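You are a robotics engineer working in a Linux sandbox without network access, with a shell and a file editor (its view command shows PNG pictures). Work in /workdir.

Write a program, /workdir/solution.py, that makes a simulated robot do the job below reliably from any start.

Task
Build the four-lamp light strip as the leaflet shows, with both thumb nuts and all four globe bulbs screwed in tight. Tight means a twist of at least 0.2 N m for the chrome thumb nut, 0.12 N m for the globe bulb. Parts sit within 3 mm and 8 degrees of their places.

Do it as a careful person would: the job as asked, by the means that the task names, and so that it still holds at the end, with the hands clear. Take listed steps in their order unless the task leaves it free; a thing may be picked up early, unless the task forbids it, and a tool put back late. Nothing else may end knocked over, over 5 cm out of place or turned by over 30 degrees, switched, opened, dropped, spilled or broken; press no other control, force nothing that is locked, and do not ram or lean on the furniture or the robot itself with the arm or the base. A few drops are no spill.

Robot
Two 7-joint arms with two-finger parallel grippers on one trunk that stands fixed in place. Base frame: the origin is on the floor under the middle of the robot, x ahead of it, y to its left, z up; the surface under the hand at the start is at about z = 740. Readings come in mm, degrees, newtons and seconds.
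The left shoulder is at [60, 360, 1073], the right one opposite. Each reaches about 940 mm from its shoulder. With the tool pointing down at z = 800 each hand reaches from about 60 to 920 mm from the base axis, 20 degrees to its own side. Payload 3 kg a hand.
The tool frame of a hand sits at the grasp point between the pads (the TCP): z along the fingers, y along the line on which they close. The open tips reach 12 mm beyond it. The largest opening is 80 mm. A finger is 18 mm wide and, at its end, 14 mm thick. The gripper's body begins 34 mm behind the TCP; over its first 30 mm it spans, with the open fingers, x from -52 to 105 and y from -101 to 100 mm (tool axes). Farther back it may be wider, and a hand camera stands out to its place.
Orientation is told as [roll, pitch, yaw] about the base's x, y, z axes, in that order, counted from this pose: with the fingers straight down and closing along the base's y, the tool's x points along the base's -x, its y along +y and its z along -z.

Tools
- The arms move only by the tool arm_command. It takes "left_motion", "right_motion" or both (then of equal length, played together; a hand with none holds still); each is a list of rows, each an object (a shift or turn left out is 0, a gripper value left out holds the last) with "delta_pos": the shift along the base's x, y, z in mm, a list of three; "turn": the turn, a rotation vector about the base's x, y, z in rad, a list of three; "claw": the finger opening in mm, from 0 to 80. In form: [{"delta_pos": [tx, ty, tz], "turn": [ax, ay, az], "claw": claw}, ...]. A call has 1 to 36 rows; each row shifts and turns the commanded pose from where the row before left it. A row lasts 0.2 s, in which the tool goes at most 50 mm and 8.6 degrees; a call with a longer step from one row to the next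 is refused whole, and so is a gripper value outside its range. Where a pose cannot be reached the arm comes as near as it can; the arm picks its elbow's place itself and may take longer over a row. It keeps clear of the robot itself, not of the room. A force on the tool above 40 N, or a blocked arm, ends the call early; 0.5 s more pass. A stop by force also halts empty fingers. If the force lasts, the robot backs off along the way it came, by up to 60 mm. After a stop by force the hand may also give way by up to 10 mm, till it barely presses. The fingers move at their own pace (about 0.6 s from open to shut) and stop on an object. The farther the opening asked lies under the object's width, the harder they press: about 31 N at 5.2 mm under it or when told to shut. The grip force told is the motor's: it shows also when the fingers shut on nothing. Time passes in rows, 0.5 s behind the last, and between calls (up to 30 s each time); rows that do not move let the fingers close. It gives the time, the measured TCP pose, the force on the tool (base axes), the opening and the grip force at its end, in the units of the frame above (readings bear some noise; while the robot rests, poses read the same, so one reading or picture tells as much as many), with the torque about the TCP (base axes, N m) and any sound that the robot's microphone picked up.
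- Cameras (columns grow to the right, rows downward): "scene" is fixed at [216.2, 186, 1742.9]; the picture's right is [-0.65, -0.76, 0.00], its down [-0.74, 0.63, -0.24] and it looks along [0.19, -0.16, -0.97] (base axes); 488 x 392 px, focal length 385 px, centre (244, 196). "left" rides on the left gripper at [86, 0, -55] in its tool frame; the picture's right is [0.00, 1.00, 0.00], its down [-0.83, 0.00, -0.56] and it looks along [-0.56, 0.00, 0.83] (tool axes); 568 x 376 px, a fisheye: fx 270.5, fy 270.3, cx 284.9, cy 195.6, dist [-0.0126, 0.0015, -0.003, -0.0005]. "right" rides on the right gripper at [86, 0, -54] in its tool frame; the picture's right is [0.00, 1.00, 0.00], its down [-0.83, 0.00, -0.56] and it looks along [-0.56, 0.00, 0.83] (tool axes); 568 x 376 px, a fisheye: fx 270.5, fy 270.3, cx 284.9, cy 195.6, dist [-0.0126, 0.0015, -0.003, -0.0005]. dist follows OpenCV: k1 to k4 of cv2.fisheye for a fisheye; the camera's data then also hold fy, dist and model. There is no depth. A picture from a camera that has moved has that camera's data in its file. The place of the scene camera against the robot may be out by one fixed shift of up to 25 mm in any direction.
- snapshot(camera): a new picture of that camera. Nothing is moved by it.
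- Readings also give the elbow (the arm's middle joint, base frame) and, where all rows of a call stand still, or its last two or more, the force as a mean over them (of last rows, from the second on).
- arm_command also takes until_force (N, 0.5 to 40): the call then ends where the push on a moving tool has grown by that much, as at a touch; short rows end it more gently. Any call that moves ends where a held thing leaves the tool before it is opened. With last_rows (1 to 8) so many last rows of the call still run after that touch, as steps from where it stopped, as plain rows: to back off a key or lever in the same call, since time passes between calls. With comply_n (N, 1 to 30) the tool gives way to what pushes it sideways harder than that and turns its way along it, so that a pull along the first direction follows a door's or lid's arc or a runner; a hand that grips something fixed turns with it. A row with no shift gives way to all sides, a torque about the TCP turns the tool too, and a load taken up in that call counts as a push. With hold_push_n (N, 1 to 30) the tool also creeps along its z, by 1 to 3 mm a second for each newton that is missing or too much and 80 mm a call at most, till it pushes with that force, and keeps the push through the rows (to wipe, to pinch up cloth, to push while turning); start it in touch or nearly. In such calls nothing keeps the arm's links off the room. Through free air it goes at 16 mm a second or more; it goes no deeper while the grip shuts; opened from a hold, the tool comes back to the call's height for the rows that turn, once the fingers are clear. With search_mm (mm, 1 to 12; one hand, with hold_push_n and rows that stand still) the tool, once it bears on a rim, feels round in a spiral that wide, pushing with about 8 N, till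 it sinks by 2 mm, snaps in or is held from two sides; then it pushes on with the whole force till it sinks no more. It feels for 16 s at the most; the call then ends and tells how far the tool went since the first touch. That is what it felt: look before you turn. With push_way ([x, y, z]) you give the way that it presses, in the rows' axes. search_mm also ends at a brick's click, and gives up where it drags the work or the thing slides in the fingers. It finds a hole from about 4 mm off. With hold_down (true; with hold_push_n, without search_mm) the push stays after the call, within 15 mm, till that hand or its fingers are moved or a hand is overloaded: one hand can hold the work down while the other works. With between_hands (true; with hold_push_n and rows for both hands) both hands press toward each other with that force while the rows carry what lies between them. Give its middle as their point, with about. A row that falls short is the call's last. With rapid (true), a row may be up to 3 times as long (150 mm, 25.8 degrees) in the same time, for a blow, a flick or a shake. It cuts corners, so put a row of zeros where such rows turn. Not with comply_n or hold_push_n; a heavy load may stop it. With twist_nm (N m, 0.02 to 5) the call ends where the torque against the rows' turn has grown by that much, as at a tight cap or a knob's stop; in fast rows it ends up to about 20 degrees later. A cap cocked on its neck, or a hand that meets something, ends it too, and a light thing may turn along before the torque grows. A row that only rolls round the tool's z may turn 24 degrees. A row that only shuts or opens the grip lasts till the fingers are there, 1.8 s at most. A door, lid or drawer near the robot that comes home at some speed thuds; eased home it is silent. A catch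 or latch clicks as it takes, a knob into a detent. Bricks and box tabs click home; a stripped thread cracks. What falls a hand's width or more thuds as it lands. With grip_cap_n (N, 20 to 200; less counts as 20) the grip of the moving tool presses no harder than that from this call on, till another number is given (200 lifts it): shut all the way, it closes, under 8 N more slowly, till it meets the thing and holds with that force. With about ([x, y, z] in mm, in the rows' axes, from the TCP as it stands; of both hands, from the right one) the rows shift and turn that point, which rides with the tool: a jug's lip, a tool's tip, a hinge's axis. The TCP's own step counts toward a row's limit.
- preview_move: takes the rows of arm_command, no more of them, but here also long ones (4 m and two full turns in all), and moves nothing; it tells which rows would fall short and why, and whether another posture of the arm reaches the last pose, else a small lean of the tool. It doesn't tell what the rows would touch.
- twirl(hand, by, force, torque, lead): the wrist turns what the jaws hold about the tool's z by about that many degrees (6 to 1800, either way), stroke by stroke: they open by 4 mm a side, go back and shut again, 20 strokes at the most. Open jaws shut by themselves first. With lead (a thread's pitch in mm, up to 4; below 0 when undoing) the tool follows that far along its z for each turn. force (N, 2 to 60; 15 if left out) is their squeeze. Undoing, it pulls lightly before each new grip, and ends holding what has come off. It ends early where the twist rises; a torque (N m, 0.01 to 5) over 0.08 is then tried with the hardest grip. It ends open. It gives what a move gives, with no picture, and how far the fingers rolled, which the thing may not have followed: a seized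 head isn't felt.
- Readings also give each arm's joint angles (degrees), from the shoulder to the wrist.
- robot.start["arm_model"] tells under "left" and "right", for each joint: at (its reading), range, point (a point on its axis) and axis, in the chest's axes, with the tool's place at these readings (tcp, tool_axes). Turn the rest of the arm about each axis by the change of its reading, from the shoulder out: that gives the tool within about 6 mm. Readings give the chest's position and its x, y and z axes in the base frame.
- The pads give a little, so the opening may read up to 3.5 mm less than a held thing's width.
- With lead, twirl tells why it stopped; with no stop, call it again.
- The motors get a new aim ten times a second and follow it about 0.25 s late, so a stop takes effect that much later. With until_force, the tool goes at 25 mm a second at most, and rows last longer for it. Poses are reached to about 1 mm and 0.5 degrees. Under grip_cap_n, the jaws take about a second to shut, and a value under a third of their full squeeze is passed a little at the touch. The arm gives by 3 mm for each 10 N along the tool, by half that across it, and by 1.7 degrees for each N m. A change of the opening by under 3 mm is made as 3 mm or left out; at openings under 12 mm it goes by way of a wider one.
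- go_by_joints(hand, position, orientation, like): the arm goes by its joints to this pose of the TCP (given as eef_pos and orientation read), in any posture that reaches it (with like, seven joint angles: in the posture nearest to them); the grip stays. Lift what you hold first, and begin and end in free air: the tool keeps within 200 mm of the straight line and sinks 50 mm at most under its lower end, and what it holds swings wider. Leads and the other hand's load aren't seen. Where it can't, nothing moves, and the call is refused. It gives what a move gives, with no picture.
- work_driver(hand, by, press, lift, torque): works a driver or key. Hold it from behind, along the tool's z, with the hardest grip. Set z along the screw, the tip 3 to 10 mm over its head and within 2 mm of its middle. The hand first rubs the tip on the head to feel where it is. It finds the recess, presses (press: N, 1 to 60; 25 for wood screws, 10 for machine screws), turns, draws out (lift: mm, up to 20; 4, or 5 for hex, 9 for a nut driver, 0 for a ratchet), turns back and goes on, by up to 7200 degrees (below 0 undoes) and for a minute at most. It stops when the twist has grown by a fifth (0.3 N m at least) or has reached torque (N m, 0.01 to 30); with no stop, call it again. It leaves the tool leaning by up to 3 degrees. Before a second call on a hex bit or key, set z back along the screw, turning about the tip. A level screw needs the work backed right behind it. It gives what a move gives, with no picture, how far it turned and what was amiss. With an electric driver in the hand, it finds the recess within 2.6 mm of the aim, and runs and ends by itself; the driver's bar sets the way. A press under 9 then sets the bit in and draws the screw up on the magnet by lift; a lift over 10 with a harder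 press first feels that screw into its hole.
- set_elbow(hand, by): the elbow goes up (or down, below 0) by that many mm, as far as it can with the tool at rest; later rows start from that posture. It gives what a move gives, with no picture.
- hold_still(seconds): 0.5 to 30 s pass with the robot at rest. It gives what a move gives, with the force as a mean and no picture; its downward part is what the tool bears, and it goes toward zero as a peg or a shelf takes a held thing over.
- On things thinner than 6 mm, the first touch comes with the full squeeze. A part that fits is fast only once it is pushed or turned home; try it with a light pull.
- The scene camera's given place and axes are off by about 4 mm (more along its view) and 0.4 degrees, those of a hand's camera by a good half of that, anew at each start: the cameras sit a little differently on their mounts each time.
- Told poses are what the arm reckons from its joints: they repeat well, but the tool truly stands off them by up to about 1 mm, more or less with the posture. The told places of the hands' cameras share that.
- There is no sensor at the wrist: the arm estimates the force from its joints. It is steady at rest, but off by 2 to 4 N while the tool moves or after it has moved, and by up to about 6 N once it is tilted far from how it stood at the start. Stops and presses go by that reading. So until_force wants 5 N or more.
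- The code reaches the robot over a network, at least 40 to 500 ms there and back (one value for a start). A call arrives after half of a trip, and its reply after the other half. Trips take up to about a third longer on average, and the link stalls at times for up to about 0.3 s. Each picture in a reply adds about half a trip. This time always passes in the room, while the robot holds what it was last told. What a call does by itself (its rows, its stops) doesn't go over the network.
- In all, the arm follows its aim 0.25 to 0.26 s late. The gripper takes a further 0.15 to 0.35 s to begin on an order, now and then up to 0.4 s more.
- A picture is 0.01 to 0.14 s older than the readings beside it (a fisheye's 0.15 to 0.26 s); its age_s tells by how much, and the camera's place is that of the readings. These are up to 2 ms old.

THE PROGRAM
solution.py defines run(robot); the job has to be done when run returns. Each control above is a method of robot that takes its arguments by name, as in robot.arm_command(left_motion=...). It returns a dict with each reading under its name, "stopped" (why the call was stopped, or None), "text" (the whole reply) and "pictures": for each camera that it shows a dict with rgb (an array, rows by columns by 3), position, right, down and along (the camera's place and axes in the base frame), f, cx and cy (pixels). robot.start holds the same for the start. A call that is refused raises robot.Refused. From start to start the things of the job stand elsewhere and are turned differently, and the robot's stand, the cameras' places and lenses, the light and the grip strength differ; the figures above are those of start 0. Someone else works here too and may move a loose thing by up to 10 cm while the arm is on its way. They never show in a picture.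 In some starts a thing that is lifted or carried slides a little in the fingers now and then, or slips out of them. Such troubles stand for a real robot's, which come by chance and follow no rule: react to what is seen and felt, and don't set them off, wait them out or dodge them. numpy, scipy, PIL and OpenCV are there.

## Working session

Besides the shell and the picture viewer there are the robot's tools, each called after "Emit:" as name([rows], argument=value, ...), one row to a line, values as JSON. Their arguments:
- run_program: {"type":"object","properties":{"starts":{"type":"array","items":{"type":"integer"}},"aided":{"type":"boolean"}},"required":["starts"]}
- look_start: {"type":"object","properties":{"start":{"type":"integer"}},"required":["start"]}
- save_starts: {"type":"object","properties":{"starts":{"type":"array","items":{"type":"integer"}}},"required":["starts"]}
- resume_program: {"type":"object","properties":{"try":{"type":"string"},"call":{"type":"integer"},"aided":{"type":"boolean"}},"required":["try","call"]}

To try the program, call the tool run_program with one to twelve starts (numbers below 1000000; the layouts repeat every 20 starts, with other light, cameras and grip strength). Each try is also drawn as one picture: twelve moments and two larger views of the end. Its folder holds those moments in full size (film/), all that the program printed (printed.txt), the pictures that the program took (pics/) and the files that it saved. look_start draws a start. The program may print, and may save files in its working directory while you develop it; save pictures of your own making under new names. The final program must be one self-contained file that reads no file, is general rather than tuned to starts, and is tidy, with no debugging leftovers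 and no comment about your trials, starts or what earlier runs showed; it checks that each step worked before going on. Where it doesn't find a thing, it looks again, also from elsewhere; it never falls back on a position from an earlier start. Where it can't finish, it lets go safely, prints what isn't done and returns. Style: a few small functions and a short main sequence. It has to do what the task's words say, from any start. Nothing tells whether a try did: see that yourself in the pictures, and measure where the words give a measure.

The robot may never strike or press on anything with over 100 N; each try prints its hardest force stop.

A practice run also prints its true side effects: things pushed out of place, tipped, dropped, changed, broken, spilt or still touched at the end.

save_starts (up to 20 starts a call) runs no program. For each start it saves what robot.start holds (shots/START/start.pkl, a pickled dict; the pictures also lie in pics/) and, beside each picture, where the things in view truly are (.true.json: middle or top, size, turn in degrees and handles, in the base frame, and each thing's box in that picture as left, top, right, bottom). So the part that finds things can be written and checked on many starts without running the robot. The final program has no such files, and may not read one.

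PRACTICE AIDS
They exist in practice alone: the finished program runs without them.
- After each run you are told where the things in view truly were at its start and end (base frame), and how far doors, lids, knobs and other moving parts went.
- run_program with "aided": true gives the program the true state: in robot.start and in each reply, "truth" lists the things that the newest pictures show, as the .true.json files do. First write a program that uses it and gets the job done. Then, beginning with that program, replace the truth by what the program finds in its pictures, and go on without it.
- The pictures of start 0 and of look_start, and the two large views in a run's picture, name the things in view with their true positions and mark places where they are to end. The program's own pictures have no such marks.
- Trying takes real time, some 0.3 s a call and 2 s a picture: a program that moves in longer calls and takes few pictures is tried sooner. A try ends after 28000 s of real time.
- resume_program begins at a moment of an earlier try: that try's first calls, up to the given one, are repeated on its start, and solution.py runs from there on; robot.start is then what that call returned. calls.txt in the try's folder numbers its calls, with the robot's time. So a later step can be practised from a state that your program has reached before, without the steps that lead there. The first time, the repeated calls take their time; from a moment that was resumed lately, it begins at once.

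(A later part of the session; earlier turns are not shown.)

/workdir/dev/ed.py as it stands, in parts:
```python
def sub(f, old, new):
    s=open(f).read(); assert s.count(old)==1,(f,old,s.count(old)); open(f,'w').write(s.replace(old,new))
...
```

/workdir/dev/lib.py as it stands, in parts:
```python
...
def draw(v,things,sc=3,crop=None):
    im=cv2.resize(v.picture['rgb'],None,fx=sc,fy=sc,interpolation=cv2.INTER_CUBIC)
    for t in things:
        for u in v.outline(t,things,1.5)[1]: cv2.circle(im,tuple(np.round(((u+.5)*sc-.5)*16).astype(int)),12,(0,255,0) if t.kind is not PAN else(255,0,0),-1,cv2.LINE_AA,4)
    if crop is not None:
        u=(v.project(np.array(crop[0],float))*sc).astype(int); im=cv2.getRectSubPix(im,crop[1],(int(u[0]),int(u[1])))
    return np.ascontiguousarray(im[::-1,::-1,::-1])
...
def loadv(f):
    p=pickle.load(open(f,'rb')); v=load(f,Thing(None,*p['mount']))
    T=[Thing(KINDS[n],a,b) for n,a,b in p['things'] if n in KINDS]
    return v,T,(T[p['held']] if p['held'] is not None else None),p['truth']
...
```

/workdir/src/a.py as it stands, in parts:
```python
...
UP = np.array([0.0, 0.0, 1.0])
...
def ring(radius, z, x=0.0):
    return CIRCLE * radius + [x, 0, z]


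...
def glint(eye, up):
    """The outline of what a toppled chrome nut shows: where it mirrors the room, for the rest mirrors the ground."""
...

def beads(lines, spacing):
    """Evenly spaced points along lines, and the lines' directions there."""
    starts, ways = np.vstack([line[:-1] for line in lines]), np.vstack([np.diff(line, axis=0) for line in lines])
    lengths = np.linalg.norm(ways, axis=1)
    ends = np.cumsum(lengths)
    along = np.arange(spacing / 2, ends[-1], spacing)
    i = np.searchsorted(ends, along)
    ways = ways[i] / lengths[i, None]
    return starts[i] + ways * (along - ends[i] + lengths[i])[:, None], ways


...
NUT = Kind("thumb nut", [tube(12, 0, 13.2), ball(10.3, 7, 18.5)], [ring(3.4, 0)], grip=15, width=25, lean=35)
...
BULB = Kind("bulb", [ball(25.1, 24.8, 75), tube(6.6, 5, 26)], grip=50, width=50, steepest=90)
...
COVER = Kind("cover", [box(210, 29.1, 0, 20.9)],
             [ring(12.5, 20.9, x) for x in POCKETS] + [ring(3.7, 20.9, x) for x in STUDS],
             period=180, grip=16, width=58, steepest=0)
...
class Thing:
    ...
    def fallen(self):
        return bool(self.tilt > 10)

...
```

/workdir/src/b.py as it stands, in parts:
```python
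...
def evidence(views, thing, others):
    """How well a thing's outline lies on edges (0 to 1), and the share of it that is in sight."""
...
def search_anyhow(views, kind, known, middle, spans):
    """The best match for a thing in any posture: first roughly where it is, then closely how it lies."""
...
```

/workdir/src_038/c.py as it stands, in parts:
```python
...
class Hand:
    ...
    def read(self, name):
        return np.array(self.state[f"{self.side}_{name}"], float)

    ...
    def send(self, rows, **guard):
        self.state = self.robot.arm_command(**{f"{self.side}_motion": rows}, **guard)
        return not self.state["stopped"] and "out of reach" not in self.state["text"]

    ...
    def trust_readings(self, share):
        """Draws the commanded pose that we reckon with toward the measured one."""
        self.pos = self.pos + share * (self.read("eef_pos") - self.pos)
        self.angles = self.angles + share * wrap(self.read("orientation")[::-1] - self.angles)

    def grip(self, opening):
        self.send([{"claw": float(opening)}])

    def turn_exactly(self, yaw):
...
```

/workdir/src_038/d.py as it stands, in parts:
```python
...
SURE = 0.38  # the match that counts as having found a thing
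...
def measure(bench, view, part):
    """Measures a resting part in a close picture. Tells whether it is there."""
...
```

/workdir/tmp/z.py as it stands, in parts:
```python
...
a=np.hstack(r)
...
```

```bash
cd /workdir; cat src/d.py
```

```text
# ---------------------------------------------------------------- finding the parts

SURE = 0.38  # the match that counts as having found a thing


def survey(bench):
    """Finds the whole kit and calibrates the camera on it."""
    views = bench.overviews
    for viewpoints in ([(520, 0, 360, 22), (480, 200, 240, 15), (480, -100, 240, 15)],
                       [(420, 100, 400, 15), (560, 250, 300, 25), (560, -150, 300, 25)]):
        views[:] = [bench.look_from([x, y, TABLE_Z + z], 0, pitch) for x, y, z, pitch in viewpoints]
        found = []
        for kind, count in KIT.items():
            spots = lattice([500, 0, bench.board_z + kind.height / 2], [280, 450, 0], 2.5 + kind.radius / 80)
            matches = search(views[1:2] if kind.radius > 100 else views, kind, found, spots, postures(kind), count)
            found += [thing for score, thing in matches if score > SURE]
        if len(found) == sum(KIT.values()):
            break
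    else:
        raise Failure("some parts of the kit can't be seen")
    bench.things, bench.pan, bench.loose = found, found[0], found[1:]
    level = np.median([thing.pos[2] for thing in found])
    for thing in found:
        thing.pos[2], thing.axes = level, turned(thing.yaw)
    views = views + [bench.look_from(bench.pan.pos + [x, 0, z], yaw, pitch) for x, z, yaw, pitch in (
        (15, 150, 0, 25), (-85, 130, 0, -15), (0, 130, 0, 0), (0, 130, -90, 0), (0, 150, -180, 0))]
    calibrate(views, found, bench.mount, (6, 5, 4, 3, 2, 1.5, 1, 1))
    bench.board_z, side = bench.pan.pos[2], bench.pan.local(nearest(found, NUT, bench.pan.pos).pos)[1]
    bench.board = Thing(BOARD, bench.pan.pos, turned(bench.pan.yaw + 180 * (side < 0)))
    bench.fixtures = [Thing(PEG, spacer.pos) for spacer in found if spacer.kind is SPACER]
    bench.fixtures += [Thing(RACK, (bulb.pos + nearest(bench.others(bulb), BULB, bulb.pos).pos) / 2, bench.pan.axes)
                       for bulb in found if bulb.kind is BULB]


def nearest(things, kind, point):
    return min((thing for thing in things if thing.kind is kind), key=lambda t: np.linalg.norm(t.pos - point))


def find_again(bench, part):
    """Looks for a part that isn't where it was, standing or fallen, in ever wider circles."""
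    around = np.r_[part.middle[:2], bench.board_z + 15 + part.kind.height / 2]
    for span, height, yaws in ((130, 130, (0, 0, -90)), (200, 190, (-45, -135, -180)), (420, 300, (0, 0, -90))):
        middle = np.clip(around, [370, -220, 0], [520, 500, np.inf])
        views = [bench.look_from([*(middle + turned(yaw) @ [40, side * height / 2, 0])[:2], bench.board_z + height],
                                 yaw, 15) for yaw, side in zip(yaws, (1, -1, 0))]
        score, match = search_anyhow(views, part.kind, bench.others(part), around, [span, span, 32])
        if score > SURE:
            part.pos, part.axes = match.pos, match.axes
            if part.kind is BULB:
                inspect_bulb(bench, part)
            elif not part.fallen and np.radians(part.tilt) * part.kind.radius < 4:
                settle(bench, part)
            return
    raise Failure(f"a {part.kind.name} is lost")


def inspect_bulb(bench, bulb):
    """Finds out which way a bulb points by looking under its globe from three sides."""
    above, others = np.r_[bulb.grasp_point[:2], bench.board_z + 130], bench.others(bulb)
    views = [bench.look_from(above + turned(yaw) @ [-85, 0, 0], yaw, 0) for yaw in (-90, -25, 40)]
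    globe = Thing(GLOBE, bulb.grasp_point - BULB.grip * UP)
    refine(views, globe, others, [3, 3, 3, 0, 0, 0])
    bulb.axes = bulb_axes(views, globe, others + bench.fixtures)
    bulb.pos = globe.pos + BULB.grip * (UP - bulb.axes[:, 2])


def settle(bench, part):
    """Puts an upright part level, and on the board or the table if it is that near to one."""
    part.pos, part.axes = part.middle - part.kind.height / 2 * UP, turned(part.yaw)
    for ground in (bench.board_z, bench.board_z - BOARD_THICKNESS):
        if abs(part.pos[2] - ground) < 2.5:
            part.pos[2] = ground


def measure(bench, view, part):
    """Measures a resting part in a close picture. Tells whether it is there."""
    others, turns = bench.others(part), part.kind.period or part.fallen
    seen = Thing(part.kind, part.pos, part.axes)
    refine([view], seen, others, [1, 1, 0, 0, 0, 3 * bool(turns)])
    if evidence([view], seen, others)[0] < SURE + 0.1:
        snap(view, seen, others, [10, 10, 0], (0, -4, 4, -8, 8) if turns else (0,))
        refine([view], seen, others, [2, 2, 0, 0, 0, 3 * bool(turns)])
    if evidence([view], seen, others)[0] < SURE - 0.08:
        return False
    part.pos, part.axes = seen.pos, seen.axes
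    return True


def gone(bench, view, part):
    """Whether a picture shows plainly that a part has left its place."""
    others = bench.others(part)
    match, share = evidence([view], part, others)
    return share > 0.8 and match < 0.2 and not measure(bench, view, Thing(part.kind, part.pos, part.axes))


# ---------------------------------------------------------------- picking and placing

NUDGES = [(0, 0), (0, 0), (0.7, 0), (-0.7, 0), (0, 0.7), (0, -0.7), (1.1, 1.1), (-1.1, -1.1), (1.1, -1.1),
          (-1.1, 1.1), (2, 0), (-2, 0), (0, 2), (0, -2)]


def handiest(bench, poses, part):
    """The index of the hand pose (pos, angles, opening) in reach with the best room for the hand and the wrist."""
    def merit(i):
        room, yaw = bench.clearance(*poses[i], part), poses[i][1][0]
        if part.fallen and not bench.held:
            return min(room, 2) - i / 50
        swing = abs(yaw - bench.hand.angles[0]) * part.kind.radius * bool(bench.held)
        return min(room, 5) + min(room, 12) / 10 - abs(yaw) / 120 - swing / 20000
    for i in sorted(range(len(poses)), key=merit, reverse=True):
        if -190 < poses[i][1][0] < 80 and bench.hand.reaches(poses[i][0] + 10 * UP, poses[i][1]):
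            return i
    raise Failure(f"a {part.kind.name} is out of reach")


def grasp_poses(bench, part):
    """The ways to take a part: from above, but a bulb that was laid out for it from behind its globe."""
    kind = part.kind
    if not part.fallen:
        yaws = [wrap(part.yaw + 70, 180) - 70] if kind is COVER else range(-180, 46, 15)
        return [(part.grasp_point, np.array([yaw, 0.0, 0.0]), min(80, kind.width + 18)) for yaw in yaws]
    heading, heights = np.degrees(np.arctan2(part.axes[1, 2], part.axes[0, 2])), part.world(kind.skin)[:, 2]
    if kind is BULB and np.linalg.norm(part.middle - bench.spare_spot) < 70 and abs(heading) < 45:
        return [(part.grasp_point, np.array([heading, 57, 0]), kind.width + 18)]
    ways = [(turn, part.grasp_point, kind.width + 14) for turn in (180, 0)]  # best with its top toward the camera
    if kind is not BULB and 70 < part.tilt < 110:
        ways += [(turn, point, kind.width + 14) for point in (part.middle, part.pos) for turn in (180, 0)]
        ways += [(turn, part.middle, kind.height + 12) for turn in (90, -90)]
    lowest = [-np.inf, -np.inf, max(heights.min() + 13.5, heights.max() - 25)]
    return [(np.maximum(point, lowest) + turned(heading) @ [0, aside, lift],
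             np.array([wrap(heading + turn + 100) - 100, 0, 0]), opening)
            for lift in (0, 3) for turn, point, opening in ways for aside in (0, 4, -4)]


def first_to_take(bench, part):
    """The part itself if the fingers have room round it, or else a loose neighbour that is in their way."""
    poses, small = grasp_poses(bench, part), [other for other in bench.loose if other.kind is not COVER]
    near = sorted(set(small) - {part}, key=lambda other: np.linalg.norm(other.middle - part.middle))[:4]
    for moved in [(part,), *combinations(near, 1), *combinations(near, 2)]:
        if any(bench.clearance(*pose, part, *moved) > 0.5 for pose in poses):
            return moved[0]
    return part


def still_there(bench, view, part):
    """Measures a part in a picture, and looks for it and for any other loose part that has left its place."""
    missing = [] if measure(bench, view, part) else [part]
    missing += [other for other in bench.loose if other is not part and gone(bench, view, other)]
    for other in missing:
        find_again(bench, other)
    return not missing


def pick(bench, part):
    """Takes a part, looking twice on the way down. Tells whether it is in the fingers."""
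    hand, kind, poses = bench.hand, part.kind, grasp_poses(bench, part)
    pos, angles, opening = poses[handiest(bench, poses, part)]
    top, offset = part.world(kind.skin)[:, 2].max(), pos - part.middle
    bench.travel([*pos[:2], top + 65], angles, opening)
    if not still_there(bench, bench.look_closely(), part):
        return False
    bench.move([*(part.middle + offset)[:2], top + 24], pace=10, rest=3)
    if not still_there(bench, bench.look(), part):
        return False
    bench.move([*(part.middle + offset)[:2], hand.pos[2]], squared(hand.angles, part))
    if not bench.lower(pos[2]):
        bench.move(hand.pos + 1.5 * UP)
    if hand.pos[2] < pos[2] + 10:
        hand.grip(0)
        if hand.read("opening") > min(kind.width, kind.height) - 6:
            bench.hold(part)
            return True
        hand.grip(opening)
    else:  # something stands under a fingertip: another turn of the hand is tried next
        bench.fixtures += [Thing(PEG, hand.tool.world([0, side * (opening / 2 + 7), 26])) for side in (1, -1)]
    find_again(bench, part)
    return False


def squared(angles, part):
    """The hand's angles, turned a little so that its pads lie flat on a part that calls for that."""
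    way = part.axes[:, 2] if part.fallen else part.axes[:, 0]
    off = wrap(np.degrees(np.arctan2(way[1], way[0])) - angles[0], 90)
    return angles + [off * (part.fallen or part.kind is COVER), 0, 0]


def measure_grasp(bench, view, bumped):
    """Measures how the held part sits in the fingers: it may have slid down or aside, or tipped between the pads."""
    kind, others, frame = bench.held.kind, bench.others(bench.held), turned(bench.hand.angles[0])
    slides = kind is COVER or (bumped and kind is not NUT)  # chrome shows too little of its outline for this
    tips, spin = slides and kind is not BULB, 3 * bool(kind.period)
    known = view.tool.carrying(bench.grasp)
    refine([view], known, others, [0.3, 0.5, 3, 0.3, 2 if tips else 0.3, spin], frame)
    guesses = [view.tool.carrying(Thing(None, 9 * UP, turned(0, tip)).carrying(bench.grasp))
               for tip in (np.arange(-10, 11, 2.5) if tips else [0])]
    for guess in guesses:
        snap(view, guess, others, [6 * slides, 0, 11], frame=frame)
        refine([view], guess, others, [2 if slides else 0.3, 0.5, 3, 0.3, 2 if tips else 0.3, spin], frame)
    trust = 0.04 if bumped and slides else 0.1
    seen = max([known, *guesses], key=lambda guess: evidence([view], guess, others)[0] + trust * (guess is known))
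    if kind is BULB and bumped:
        follow_cap(view, seen)
    bench.grasp = view.tool.seeing(seen)


def seat_of(bench, step, along, view=None):
    """Where a part is let into the strip (a screwed one goes deeper later), measured anew if a picture is given."""
    spot = bench.pan.world([along, 0, 0])
    guide = bench.pan if step.guide is PAN else nearest(bench.things, HOLDER, spot)
    seen = Thing(step.guide, guide.pos, guide.axes)
    if view:
        refine([view], seen, [bench.held] if step.guide is SOCKET else bench.others(guide), [0.5, 0.5, 0, 0, 0, 0])
    spot = seen.world([along * (step.guide is PAN), 0, 0])
    height = step.foot + (step.thread.depth if step.thread else 0)
    return Thing(step.kind, [*spot[:2], bench.board_z + height], bench.pan.axes)


def sight_holder(bench, along):
    """Measures where a lampholder stands, for it has play in its pocket."""
    holder = nearest(bench.things, HOLDER, bench.pan.world([along, 0, 0]))
    bench.travel(holder.pos + 100 * UP, np.zeros(3))
    view, socket = bench.look_closely(), Thing(SOCKET, holder.pos)
    snap(view, socket, [], [3, 3, 0])
    refine([view], socket, [], [1, 1, 0, 0, 0, 0])
    holder.pos = socket.pos


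def hand_pose(bench, pos, axes):
    """The pose of the hand that gives the held part a place."""
    tool_axes = axes @ bench.grasp.axes.T
    yaw, pitch, roll = Rotation.from_matrix(tool_axes @ DOWN).as_euler("xyz", degrees=True)[::-1]
    return pos - tool_axes @ bench.grasp.pos, np.array([wrap(yaw + 70) - 70, pitch, roll])


def askew(bench):
    """Whether the held part is too far out of line with the fingers to be set in."""
    return 180 - bench.grasp.tilt > (32 if bench.held.kind is BULB else 16)


def insert(bench, step, along):
    """Sets the held part on its seat, trying round the aim if it catches on a rim. Tells whether it went in."""
    hand, part, seat = bench.hand, bench.held, seat_of(bench, step, along)
    hover = (bench.board_z + step.entry - seat.pos[2] + (40 if part.kind is BULB else 16)) * UP
    turns = [turned(turn) for turn in range(0, 360, part.kind.period or 15)]
    poses = [(*hand_pose(bench, seat.pos, turn @ seat.axes), part.kind.width + 11) for turn in turns]
    choice = handiest(bench, poses, part)
    bench.travel(poses[choice][0] + hover, poses[choice][1])
    for bumps, nudge in enumerate(NUDGES):
        view = bench.look_closely()
        measure_grasp(bench, view, bumps > 0)
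        if askew(bench):
            break
        seat = seat_of(bench, step, along, view)
        pos, angles = hand_pose(bench, seat.pos + [*nudge, 0], turns[choice] @ seat.axes)
        bench.move(pos + hover, angles, pace=6, rest=1)
        if part.kind is COVER:
            hand.turn_exactly(angles[0])
            if bench.lower(pos[2] + 28):
                hand.wobble_down(16)
        for _ in range(2):
            bench.lower(pos[2] - 2.5)
            if hand.read("eef_pos")[2] < pos[2] + 2:
                return True
        bench.move([*hand.pos[:2], pos[2] + hover[2]], pace=8, rest=3)
    return False


def let_go(bench):
    """Opens the fingers a little if they grip, and draws the hand up."""
    bench.held = None
    if bench.hand.read("finger_force") > 5:
        bench.hand.grip(min(80, bench.hand.read("opening") + 11))
    bench.move(bench.hand.pos + 55 * UP, pace=12, rest=3)


def pose_to_set_down(bench, spot, angles):
    """Where the hand puts the held part down on a spot, as gently as its bulk allows."""
    tool = Thing(None, [0, 0, 0], turned(*angles) @ DOWN)
    part = tool.carrying(bench.grasp)
    hand_low = min(tool.world(skin(solid, 200))[:, 2].min() for solid in hand_solids(0))
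    bearing = GLOBE if part.kind is BULB else part.kind  # a bulb's neck gives way till the globe lies
    return spot - np.r_[part.middle[:2], min(part.world(bearing.skin)[:, 2].min() + 1, hand_low - 2)]


def free_spot(bench, angles):
    """A bare place on the table, beside the kit, where the hand can put the held part down at these angles."""
    view = bench.overviews[1]
    clutter = np.abs(view.softened(1.5))
    spots = lattice([410, 420, bench.board_z - BOARD_THICKNESS], [20, 160, 0], 20)
    for spot in sorted(spots, key=lambda s: view.sample(clutter, lattice(s + [60, 0, 0], [140, 135, 0], 5)).mean()):
        pos = pose_to_set_down(bench, spot, angles)
        if bench.clearance(pos, angles, 40, bench.held) > 20 and bench.hand.reaches(pos, angles):
            return spot
    raise Failure(f"there is no room to put a {bench.held.kind.name} down")


def angles_to_set_down(bench):
    """The hand's angles that tip a fallen part upright, or else lay it out to be taken the right way round.

    The hand tips with its fingers toward the robot, which keeps the forearm high.
    """
    kind, (ahead, aside, down) = bench.held.kind, bench.grasp.axes[:, 2]
    bearing, held_at = np.degrees(np.arctan2(aside, ahead)), bench.grasp.local(np.zeros(3))[2]
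    if kind is BULB:
        return np.array([wrap(bearing - 90) - 85, 0, 0] if askew(bench) else [0, 57, 0.0])
    if (abs(bearing) < 30 and held_at > kind.grip - 4) or down > 0.9:
        return np.array([15, np.clip(np.degrees(np.arccos(-down)) - kind.lean, 0, 72), 0])
    return np.array([bearing / 2 - 80, 0, 0])


def set_aside(bench):
    """Puts the held part down to be taken anew: the cover where it lay, any other on a free spot."""
    part = bench.held
    if part.kind is COVER:
        pos, angles = hand_pose(bench, bench.origin.pos - UP, bench.origin.axes)
    else:
        angles = angles_to_set_down(bench)
        bench.spare_spot = free_spot(bench, angles)
        pos = pose_to_set_down(bench, bench.spare_spot, angles)
    bench.travel(pos + 30 * UP, angles)
    bench.lower(pos[2])
    let_go(bench)
    find_again(bench, part)


def seated(part, seat):
    off = wrap(part.yaw - seat.yaw, part.kind.period) if part.kind.period else 0
    return np.linalg.norm(part.pos - seat.pos) < 2.8 and part.tilt < 8 and abs(off) < 6


def bring(bench, part, step, along):
    """One try at bringing a part to its seat. Afterwards its place is known, wherever it has got to."""
    bench.unwind()
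    if step.guide is not PAN:
        sight_holder(bench, along)
    if not pick(bench, first_to_take(bench, part)):
        return
    if bench.held is not part or askew(bench) or not insert(bench, step, along):
        set_aside(bench)
    elif step.thread:
        part.pos, part.axes = seat_of(bench, step, along).pos, LEVEL
    else:
        let_go(bench)
        part.pos[2], part.axes = bench.board_z + step.foot, turned(part.yaw)
        if not (measure(bench, bench.look_closely(), part) and seated(part, seat_of(bench, step, along))):
            find_again(bench, part)


def place(bench, step, along):
    """Puts a part on its seat, finding it again whenever it is moved, slips or falls."""
    part = nearest(bench.loose, step.kind, seat_of(bench, step, along).pos)
    for _ in range(12):
        try:
            bring(bench, part, step, along)
        except Slipped as slip:
            find_again(bench, *slip.args)
        if seated(part, seat_of(bench, step, along)):
            bench.loose.remove(part)
            return part
    raise Failure(f"a {part.kind.name} doesn't go into its place")


# ---------------------------------------------------------------- screwing

def nip_up(hand):
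    """Turns a nut on with the hardest grip. Tells whether the pads rode over its corners, which takes 0.3 N m."""
    hand.grip(0)
    openings = []
    for _ in range(14):
        hand.move(hand.pos, hand.angles - [8, 0, 0])
        openings.append(hand.read("opening"))
    hand.grip(NUT.width + 13)
    return np.ptp(openings[-6:]) > 0.7


def screw_in(bench, part, thread):
    """Screws a seated part down until it has made its turns and is tight."""
    hand, upright = bench.hand, np.array([-60.0, 0, 0])
    if not bench.held or np.linalg.norm(hand.read("eef_pos") - part.grasp_point) > 3.5 or np.hypot(*hand.angles[1:]) > 3:
        let_go(bench)
        bench.travel(part.grasp_point + 50 * UP, upright, part.kind.width + 14)
        if not bench.lower(part.grasp_point[2]):
            raise Failure(f"the fingers can't get round a {part.kind.name}")
    bench.held, start, share = None, part.pos, 0
    for _ in range(7):
        rolled, twisted = hand.twirl(thread)
        share += rolled / 360 * thread.lead / thread.depth
        part.pos = start - min(share, 1) * thread.depth * UP
        bench.move(part.grasp_point, upright if part.kind is NUT else hand.angles * [1, 0, 0])
        if twisted and share > 0.9 and (part.kind is not NUT or nip_up(hand)):
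            let_go(bench)
            return
    raise Failure(f"a {part.kind.name} doesn't come tight")


# ---------------------------------------------------------------- the job

def clear_away(bench):
    """Puts down what is held, and lifts the hand clear of the work."""
    try:
        if bench.held in bench.loose:
            set_aside(bench)
        let_go(bench)
    except (Failure, Slipped):
        bench.hand.grip(min(80, bench.hand.read("opening") + 11))
    bench.hand.move([*bench.hand.pos[:2], bench.board_z + 260])


def run(robot):
    bench, to_do = Bench(robot), [(step, along) for step in STEPS for along in step.places]
    try:
        Hand(robot, "right").move([320, -580, TABLE_Z + 340])
        survey(bench)
        while to_do:
            step, along = to_do[0]
            part = place(bench, step, along)
            if step.thread:
                screw_in(bench, part, step.thread)
            to_do.pop(0)
    except (Failure, robot.Refused) as trouble:
        print(f"Stopped: {trouble}. Not fitted:", ", ".join(step.kind.name for step, _ in to_do))
    clear_away(bench)
```

```bash
cd /workdir; cat dev/t35.py; echo ------; cat dev/t37.py; echo ------; cat dev/e_drop.py dev/c_drop.py; echo -----; cat dev/lib.py; ls runs | tail -30
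```

```text
exec(open('/workdir/dev/lib.py').read())
BULGE=float(sys.argv[1])
rows=[]
S=[('039_start1',[352,2,761],(102,103,104),(105,)),('039_start1',[437,518,752],(111,112,113),(117,118)),('039_start1',[437,518,752],(114,115,116),(117,118)),
 ('042_start7',[359,49,764],(15,16,17),(18,19)),('042_start8',[369,30,764],(15,16,17),(18,19)),('042_start10',[352,19,764],(15,16,17),(18,19)),('042_start9',[379,49,761],(15,16,17),(18,19)),
 ('039_start1',[391,85,761],(122,123,124),(125,))]+[(f'042_start{s}',[397,15,761],(8,9,10),(11,12)) for s in (7,8,9,10)]
for run,c,ns,cl in S:
    L=[loadv(f'runs/{run}/v{n:03d}.pkl') for n in ns]; V=[l[0] for l in L]; T=L[-1][1]
    nut=min([t for t in T if t.kind is NUT],key=lambda t:np.linalg.norm(t.middle-c)); others=[t for t in T if t is not nut]
    s,m=search_anyhow(V,NUT,others,np.array([c[0]+3,c[1]-2,775.]),[60,60,32])
    C=[loadv(f'runs/{run}/v{n:03d}.pkl')[0] for n in cl]
    print(run,ns,'%.2f'%s,m.middle-c,m.axes[:,2],'tilt %.0f'%m.tilt,np.array([evidence([v],m,others)[0] for v in V+C]),flush=True)
    rows.append(np.hstack([draw(v,[m],3,(c,(200,170))) for v in (V+C+C)[:5]]))
cv2.imwrite(sys.argv[3],np.hstack([np.vstack(rows[:6]),np.vstack(rows[6:])]))
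------
exec(open('/workdir/dev/lib.py').read())
def glint(eye, up):
    x, y, _ = up + eye / np.linalg.norm(eye)
    sweep = np.linspace(-1, 1, 13)[:, None]
    angles = np.arctan2(y, x) + W * sweep
    arc, dome = np.c_[np.cos(angles), np.sin(angles), 0 * angles], 1 - sweep ** 2
    return [np.vstack([12 * arc, (12 - A * dome) * arc[::-1] + (Z + B * dome) * UP, 12 * arc[0]])] + [ring(3.4, 0)] * H
S=[('039_start1',[437,518,752],(111,112,113),(117,118),194),('039_start1',[437,518,752],(114,115,116),(117,118),194),
 ('042_start7',[359,49,764],(15,16,17),(18,19),2),('042_start8',[369,30,764],(15,16,17),(18,19),23),('042_start10',[352,19,764],(15,16,17),(18,19),-15)]
D=[]
for run,c,ns,cl,yaw in S:
    L=[loadv(f'runs/{run}/v{n:03d}.pkl') for n in ns]; V=[l[0] for l in L]; T=L[-1][1]
    nut=min([t for t in T if t.kind is NUT],key=lambda t:np.linalg.norm(t.middle-c)); others=[t for t in T if t is not nut and np.linalg.norm(t.pos-c)<60]
    D.append((V,[loadv(f'runs/{run}/v{n:03d}.pkl')[0] for n in cl],others,c,yaw))
R=[]
for W,A,B,Z,H in product((0.8,0.88,0.96),(3,4.5,6),(2.5,3.3,4),(13.2,14.2),(1,)):
    a=[];e=[]
    for V,C,others,c,yaw in D:
        m=Thing(NUT,c,turned(yaw,90)); m.pos=np.array(c)-[0,0,1]-9.25*m.axes[:,2]
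        refine(V,m,others,[2,2,2,5,5,5]); a.append(np.mean([likeness(v,m,others) for v in V]))
        for v in C:
            n=Thing(NUT,m.pos,m.axes); refine([v],n,others,[1,1,0,0,0,3]); e.append(evidence([v],n,others)[0])
    R.append((np.mean(a)+np.min(a)+np.mean(e)/2,W,A,B,Z,H,np.array(a),np.array(e)))
for r in sorted(R,key=lambda r:-r[0])[:8]: print(*r[1:])
------
_insert = insert; _dropped = set(); _rng = np.random.default_rng(SEED) if 'SEED' in globals() else None
def insert(bench, step, along):
    global _rng
    h = bench.hand; _p = bench.held
    if _rng is None: _rng = np.random.default_rng(int(bench.robot.start['left_eef_pos'][0] * 10))
    key = (step.kind.name, along)
    if key not in _dropped and step.kind in DROP and along in DROP[step.kind]:
        _dropped.add(key)
        seat = seat_of(bench, step, along).pos
        share = _rng.choice(SHARES); tilt = 0 if step.kind is COVER else _rng.choice(TILTS)
        pos = h.pos + _rng.choice(HEIGHTS) * UP; bench.move(pos, pace=10)
        pos = pos + share * np.r_[(seat - pos)[:2], 0]
        bench.move(pos, h.angles + [0, tilt, 0], pace=20)
        h.grip(min(80, h.read('opening') + 25)); bench.held = None
        bench.move(h.pos + 10 * UP, h.angles * [1, 0, 0])
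        log('DROPPED', key, 'share', share, 'tilt', tilt)
        raise Slipped(_p)
    return _insert(bench, step, along)
_hook(None, 'free_spot', lambda r, dt, b, a: log('  spot', r, a))
_hook(None, 'handiest', lambda r, dt, b, P, p: log('  handiest', r, P[r], '%.1f' % b.clearance(*P[r], p)))
def run(robot):
    bench = Bench(robot)
    Hand(robot, "right").move([320, -580, TABLE_Z + 340])
    survey(bench)
    for step in STEPS:
        if STEPS.index(step) > max(i for i, s in enumerate(STEPS) if s.kind in DROP): break
        for along in step.places:
            try:
                part = place(bench, step, along)
                if step.kind is BULB: screw_in(bench, part, step.thread)
            except Failure as e:
                log('FAILED', e, loud=True); clear_away(bench); return
            if step.kind is NUT: let_go(bench)
    clear_away(bench)
DROP = {HOLDER: POCKETS, SPACER: STUDS, COVER: (0.0,), NUT: STUDS, SLEEVE: POCKETS[1:3]}; TILTS = [0, 10, 20]; SHARES = [0, 0.15, 0.3, 0.5, 0.7]; HEIGHTS = [40, 55]
-----
import pickle,glob,time,sys
exec(open('/workdir/src/a.py').read()+open('/workdir/src/b.py').read())
np.set_printoptions(precision=2,suppress=True,linewidth=170)
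DOWN=np.diag([-1.,1.,-1.])
def load(f,mount):
    p=pickle.load(open(f,'rb')); st=p['state']
    return View(p,Thing(None,st['left_eef_pos'],turned(*st['left_orientation'][::-1])@DOWN),st['left_opening'],mount)
def layout():
    R=turned(90)
    T=[Thing(HOLDER,(333,y,752),R) for y in(220,155,-55,-120)]+[Thing(SPACER,(333,y,752)) for y in(85,15)]+[Thing(NUT,(397,y,752)) for y in(85,15)]
    T+=[Thing(SLEEVE,(397,y,752)) for y in(222,155,-55,-122)]+[Thing(BULB,(x,y,752)) for x in(335,419) for y in(295,-195)]
    return T+[Thing(COVER,(573,50,752),R),Thing(PAN,(485,50,752),R)]
def err(t,T):
    o=min([o for o in T if o.kind is t.kind],key=lambda o:np.linalg.norm(o.pos-t.pos)); return t.pos-o.pos
def draw(v,things,sc=3,crop=None):
    im=cv2.resize(v.picture['rgb'],None,fx=sc,fy=sc,interpolation=cv2.INTER_CUBIC)
    for t in things:
        for u in v.outline(t,things,1.5)[1]: cv2.circle(im,tuple(np.round(((u+.5)*sc-.5)*16).astype(int)),12,(0,255,0) if t.kind is not PAN else(255,0,0),-1,cv2.LINE_AA,4)
    if crop is not None:
        u=(v.project(np.array(crop[0],float))*sc).astype(int); im=cv2.getRectSubPix(im,crop[1],(int(u[0]),int(u[1])))
    return np.ascontiguousarray(im[::-1,::-1,::-1])
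KINDS={k.name:k for k in globals().values() if isinstance(k,Kind)} if False else {}
for _k in list(globals().values()):
    if isinstance(_k,Kind): KINDS[_k.name]=_k
def loadv(f):
    p=pickle.load(open(f,'rb')); v=load(f,Thing(None,*p['mount']))
    T=[Thing(KINDS[n],a,b) for n,a,b in p['things'] if n in KINDS]
    return v,T,(T[p['held']] if p['held'] is not None else None),p['truth']
def tru(truth,t):
    w={'thumb nut':'nut','back pan':'pan'}.get(t.kind.name,t.kind.name)
    T=[o for o in truth or [] if w in o['name']]
    return min(T,key=lambda o:np.linalg.norm(np.array(o['centre'][:2])-t.pos[:2]))['centre'] if T else None
027_start6
027_start7
028_start2
029_start6
030_start7
030_start8
031_start8
032_start8
033_start8
034_start8
035_start23
035_start24
035_start35
035_start37
036_start35
037_start0
038_start23
038_start24
038_start35
038_start41
039_start1
039_start2
039_start5
039_start6
040_start2
041_start2
042_start10
042_start7
042_start8
042_start9
```

```bash
cd /workdir; cat dev/ed.py; python3 - <<'E'
exec(open('dev/ed.py').read())
s=open('src/a.py').read()
i=s.index('def glint'); j=s.index('def beads')
s=s[:i]+'''def glint(eye, up):
    """The outline of what a toppled chrome nut shows: where it mirrors the room, for the rest mirrors the ground."""
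    if up[2] < -0.9:
        return [ring(12, 0), ring(3.4, 0)]
    x, y, _ = up + eye / np.linalg.norm(eye)
    sweep = np.linspace(-1, 1, 13)[:, None]
    angles, dome = np.arctan2(y, x) + 0.96 * sweep, 1 - sweep ** 2
    arc = np.c_[np.cos(angles), np.sin(angles), 0 * angles]
    return [np.vstack([12 * arc, (12 - 4.5 * dome) * arc[::-1] + (13.2 + 4 * dome) * UP, 12 * arc[0]]), ring(3.4, 0)]


'''+s[j:]
open('src/a.py','w').write(s)
E
sed -i 's/^BULGE=.*//' dev/t35.py; time python3 dev/t35.py x x m.png
```

```text
def sub(f, old, new):
    s=open(f).read(); assert s.count(old)==1,(f,old,s.count(old)); open(f,'w').write(s.replace(old,new))
def between(f, a, b, new):
    s=open(f).read(); i=s.index(a); j=s.index(b,i); open(f,'w').write(s[:i]+new+s[j:])
039_start1 (102, 103, 104) 0.62 [ 0.31 -0.62 -0.44] [-0.05 -0.05 -1.  ] tilt 176 [0.7  0.38 0.74 0.46]
039_start1 (111, 112, 113) 0.57 [ 1.96  0.87 -2.45] [-0.97 -0.23 -0.01] tilt 91 [0.65 0.33 0.68 0.28 0.01]
039_start1 (114, 115, 116) 0.60 [ 2.42  1.46 -1.97] [-0.98 -0.21 -0.05] tilt 93 [0.54 0.59 0.59 0.13 0.28]
042_start7 (15, 16, 17) 0.45 [1.84 0.56 2.09] [ 0.93 -0.    0.36] tilt 69 [0.41 0.51 0.38 0.3  0.17]
042_start8 (15, 16, 17) 0.54 [0.54 0.26 1.56] [0.91 0.41 0.05] tilt 87 [0.59 0.38 0.59 0.18 0.11]
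042_start10 (15, 16, 17) 0.48 [ 0.45 -0.97  0.63] [ 0.96 -0.26  0.1 ] tilt 84 [0.53 0.41 0.49 0.31 0.33]
042_start9 (15, 16, 17) 0.64 [-0.01 -0.73  1.  ] [ 0.08 -0.   -1.  ] tilt 176 [0.57 0.63 0.67 0.39 0.41]
039_start1 (122, 123, 124) 0.65 [-0.02 -0.89 -2.15] [-0.02  0.1   1.  ] tilt 6 [0.66 0.73 0.56 0.58]
042_start7 (8, 9, 10) 0.60 [ 0.25 -0.68 -1.95] [0.03 0.1  0.99] tilt 6 [0.51 0.63 0.64 0.44 0.44]
042_start8 (8, 9, 10) 0.63 [-0.01 -0.2  -1.67] [0.05 0.08 1.  ] tilt 6 [0.59 0.7  0.59 0.49 0.4 ]
042_start9 (8, 9, 10) 0.61 [-0.15 -1.06 -1.75] [0.03 0.08 1.  ] tilt 5 [0.59 0.65 0.57 0.51 0.44]
042_start10 (8, 9, 10) 0.52 [ 0.09 -0.05 -1.58] [0.05 0.08 1.  ] tilt 5 [0.48 0.58 0.48 0.44 0.37]
real	1m9.833s
user	1m14.968s
sys	0m0.516s
```

View /workdir/m.png

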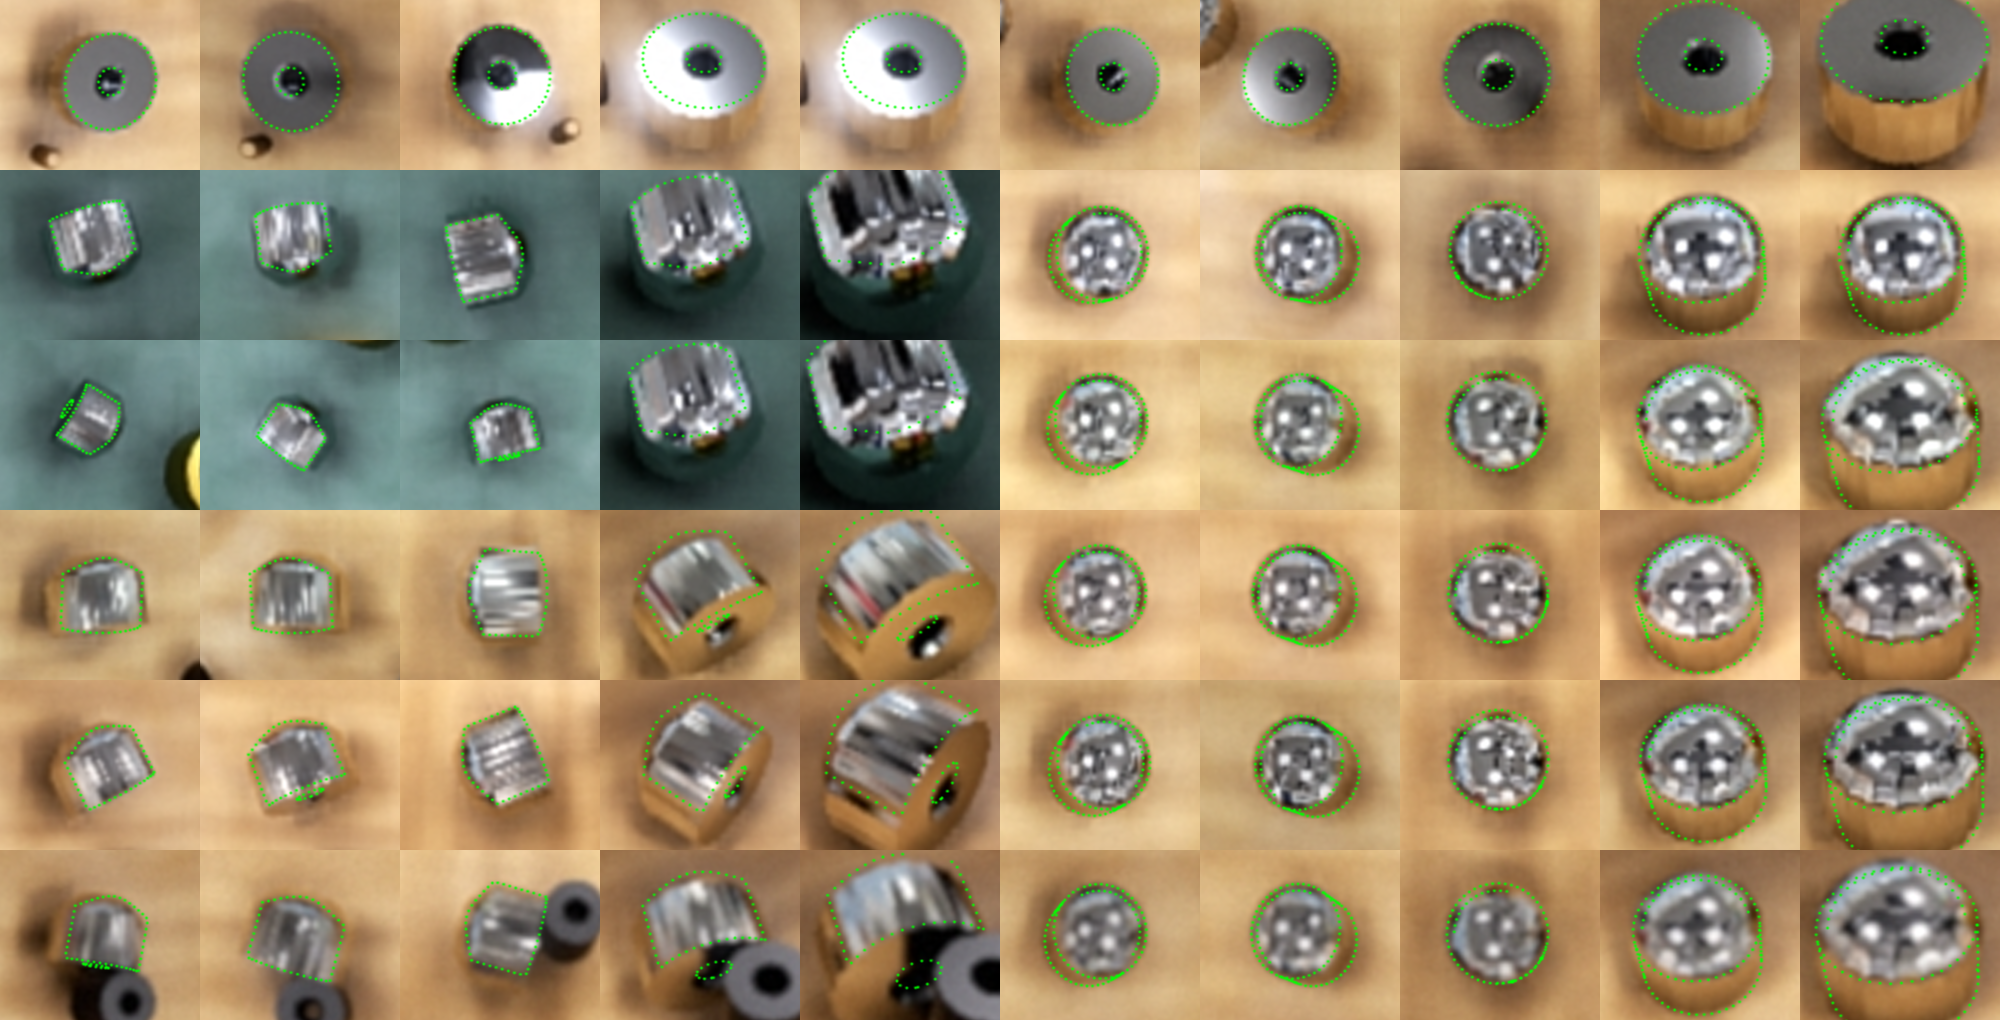

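```bash
cd /workdir; cat > dev/t38.py <<'E'
exec(open('/workdir/dev/lib.py').read())
exec(open('/workdir/src/c.py').read()+open('/workdir/src/d.py').read())
rows=[]
S=[('039_start1',[352,2,761],(102,103,104),(105,)),('039_start1',[437,518,752],(111,112,113),(117,118)),('039_start1',[437,518,752],(114,115,116),(117,118)),
 ('042_start7',[359,49,764],(15,16,17),(18,19)),('042_start8',[369,30,764],(15,16,17),(18,19)),('042_start10',[352,19,764],(15,16,17),(18,19)),('042_start9',[379,49,761],(15,16,17),(18,19))]
class B:
    def others(self,*t): return self.o
for run,c,ns,cl in S:
    L=[loadv(f'runs/{run}/v{n:03d}.pkl') for n in ns]; V=[l[0] for l in L]; T=L[-1][1]
    nut=min([t for t in T if t.kind is NUT],key=lambda t:np.linalg.norm(t.middle-c)); others=[t for t in T if t is not nut]
    s,m=search_anyhow(V,NUT,others,np.array([c[0]+3,c[1]-2,775.]),[60,60,32])
    C=[loadv(f'runs/{run}/v{n:03d}.pkl')[0] for n in cl]
    b=B(); b.o=others; row=[]
    print(run,ns,'%.2f'%s,m.middle-c,m.axes[:,2],'tilt %.0f'%m.tilt)
    for v in C:
        r=measure(b,v,m); print('   ',r,m.middle-c,m.axes[:,2],'%.2f'%evidence([v],m,others)[0],flush=True)
        row.append(draw(v,[m],3,(c,(250,220))))
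    rows.append(np.vstack((row+row)[:2]))
cv2.imwrite('m.png',np.hstack(rows))
E
python3 dev/t38.py
```

```text
039_start1 (102, 103, 104) 0.62 [ 0.31 -0.62 -0.44] [-0.05 -0.05 -1.  ] tilt 176
    True [-0.91 -2.01 -0.44] [-0.05 -0.05 -1.  ] 0.53
039_start1 (111, 112, 113) 0.57 [ 1.96  0.87 -2.45] [-0.97 -0.23 -0.01] tilt 91
    False [ 1.96  0.87 -2.45] [-0.97 -0.23 -0.01] 0.28
    True [ 3.12  0.75 -2.45] [-0.97 -0.23 -0.01] 0.40
039_start1 (114, 115, 116) 0.60 [ 2.42  1.46 -1.97] [-0.98 -0.21 -0.05] tilt 93
    True [ 1.59  0.32 -1.97] [-0.96 -0.29 -0.05] 0.30
    True [ 2.17  0.32 -1.97] [-0.91 -0.42 -0.05] 0.34
042_start7 (15, 16, 17) 0.45 [1.84 0.56 2.09] [ 0.93 -0.    0.36] tilt 69
    True [0.67 1.   2.09] [0.93 0.06 0.36] 0.35
    True [-0.99  0.2   2.09] [0.92 0.13 0.36] 0.32
042_start8 (15, 16, 17) 0.54 [0.54 0.26 1.56] [0.91 0.41 0.05] tilt 87
    True [-0.95  1.46  1.56] [0.91 0.41 0.05] 0.35
    True [-0.38 -0.96  1.56] [0.96 0.28 0.05] 0.41
042_start10 (15, 16, 17) 0.48 [ 0.45 -0.97  0.63] [ 0.96 -0.26  0.1 ] tilt 84
    True [-0.68 -1.13  0.63] [ 0.97 -0.2   0.1 ] 0.41
    True [-0.54 -1.22  0.63] [ 0.94 -0.34  0.1 ] 0.47
042_start9 (15, 16, 17) 0.64 [-0.01 -0.73  1.  ] [ 0.08 -0.   -1.  ] tilt 176
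    True [-0.52 -0.6   1.  ] [ 0.08 -0.   -1.  ] 0.51
    True [-0.7  -0.26  1.  ] [ 0.08 -0.   -1.  ] 0.54
```

```bash
cd /workdir; for r in runs/038_*; do echo $r; grep -B3 -A1 "inserted True" $r/log.txt | grep -B3 -A1 "inserted" | grep -E "lower|DONE" | grep -B1 -E "DONE (thumb|bulb)" | grep lower | cut -c1-150; done; grep -h "reply" runs/039_*/log.txt | cut -c1-260 | head -20
```

```text
runs/038_start23
 337.9   lower 797.3 True [484.6 -55.6 799.4] F [-0.6  1.1  3.1] 
 535.4   lower 796.4 False [483.5 155.4 798.6] F [-0.6 -0.2  0.8] stopped in row 9 (left hand): the force on the tool changed by as much as was asked;
 875.9   lower 837.6 False [483.8  -2.6 840.7] F [-0.5 -1.2  1.9] stopped in row 18 (left hand): the force on the tool changed by as much as was asked
 994.5   lower 837.5 False [485.1 102.6 840.4] F [0.2 0.2 1.4] stopped in row 18 (left hand): the force on the tool changed by as much as was asked; t
1111.0   lower 837.7 True [ 484.9 -107.6  840.3] F [-1.9  1.3  6.6] 
1238.9   lower 837.8 False [485.5 208.  840.5] F [ 0.7 -0.9  1.1] stopped in row 18 (left hand): the force on the tool changed by as much as was asked
runs/038_start24
 331.1   lower 795.8 True [486.8 -54.7 797.8] F [ 0.  -0.5  3.2] 
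 527.6   lower 795.9 True [485.9 156.  797.4] F [-0.2 -0.1  3.2] 
 882.8   lower 836.7 False [487.   -2.2 839.4] F [0.2 0.1 1.5] stopped in row 18 (left hand): the force on the tool changed by as much as was asked; t
 999.3   lower 836.2 False [487.5 103.2 839.2] F [-0.8 -0.1  1.3] stopped in row 18 (left hand): the force on the tool changed by as much as was asked
1115.5   lower 836.7 False [ 486.6 -107.   839. ] F [ 0.  -1.5  1. ] stopped in row 18 (left hand): the force on the tool changed by as much as was as
1233.2   lower 835.6 False [487.5 209.3 838.7] F [-0.1 -0.6  0.9] stopped in row 18 (left hand): the force on the tool changed by as much as was asked
runs/038_start35
 348.8   lower 795.9 False [484.3 -55.7 798.2] F [-2.4  1.  -0.1] stopped in row 3 (left hand): the force on the tool changed by as much as was asked;
 539.8   lower 796.0 False [484.9 154.4 797.9] F [0.1 1.4 1.4] stopped in row 9 (left hand): the force on the tool changed by as much as was asked; th
 908.0   lower 837.6 False [485.8  -3.2 839.7] F [0.4 1.2 0.9] stopped in row 18 (left hand): the force on the tool changed by as much as was asked; t
1020.9   lower 836.4 False [484.5 101.9 839.5] F [-0.2  0.6  0.1] stopped in row 18 (left hand): the force on the tool changed by as much as was asked
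1133.1   lower 837.0 False [ 483.6 -109.   839.6] F [0.7 0.  0.8] stopped in row 18 (left hand): the force on the tool changed by as much as was asked
1247.5   lower 836.3 False [485.2 207.1 839.3] F [-0.7  0.9  1.4] stopped in row 18 (left hand): the force on the tool changed by as much as was asked
runs/038_start41
 329.4   lower 798.4 False [484.9 -55.3 800.6] F [-0.5  1.4  1.3] stopped in row 3 (left hand): the force on the tool changed by as much as was asked;
 521.8   lower 798.4 False [485.  155.5 801. ] F [0.8 0.3 1.1] stopped in row 9 (left hand): the force on the tool changed by as much as was asked; th
 917.8   lower 838.9 False [485.1  -1.9 841.5] F [-1.9  2.2  1.4] stopped in row 18 (left hand): the force on the tool changed by as much as was asked
1032.9   lower 838.5 False [484.3 101.9 841.3] F [-1.1 -1.3 -0.8] stopped in row 18 (left hand): the force on the tool changed by as much as was asked
1147.8   lower 838.9 False [ 483.2 -107.7  841.7] F [-1.7  0.6  1.8] stopped in row 18 (left hand): the force on the tool changed by as much as was as
1265.7   lower 838.4 False [485.  206.4 841.1] F [-0.5  1.6  0.4] stopped in row 18 (left hand): the force on the tool changed by as much as was asked
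 568.4   reply [420.8 502.2 779.3] 22.3 stopped in row 1 (left hand): the force on the tool passed its limit at 58 N (the readings are from after the stop); the commanded pose is now the measured one
 314.0   reply [400.2 501.7 778.9] 22.3 stopped in row 1 (left hand): the force on the tool passed its limit at 40 N (the readings are from after the stop); the commanded pose is now the measured one
 376.2   reply [399.2 503.5 779.2] 22.3 stopped in row 1 (left hand): the force on the tool passed its limit at 48 N (the readings are from after the stop); the commanded pose is now the measured one
```

```bash
cd /workdir; python3 - <<'E'
exec(open('dev/ed.py').read())
sub('src/c.py','''        self.send([{"claw": float(opening)}])
''','''        """Drives the fingers to an opening, and again if a jolt has halted them."""
        for _ in range(3):
            if self.send([{"claw": float(opening)}]):
                break
            self.trust_readings(1)
''')
sub('src/a.py','return bool(self.tilt > 10)','return bool(self.tilt > 10) and self.kind is not COVER')
sub('src/d.py','''    for moved in [(part,), *combinations(near, 1), *combinations(near, 2)]:
''','''    groups = sorted([*combinations(near, 1), *combinations(near, 2)], key=lambda g: BULB in [t.kind for t in g])
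    for moved in [(part,), *groups]:
''')
sub('src/d.py','''or else a loose neighbour that is in their way."""''','''or else a neighbour in their way (bulbs last: they roll)."""''')
sub('src/d.py','''< SURE - 0.08:
        return False''','''< SURE - (0.14 if part.fallen else 0.08):
        return False''')
E
awk 'length>120{print FILENAME": "FNR": "length}' src/[a-d].py; ./mk.sh dev/c_drop.py dev/e_drop.py
```

```text
src/d.py: 380: 121
1215 solution.py
```

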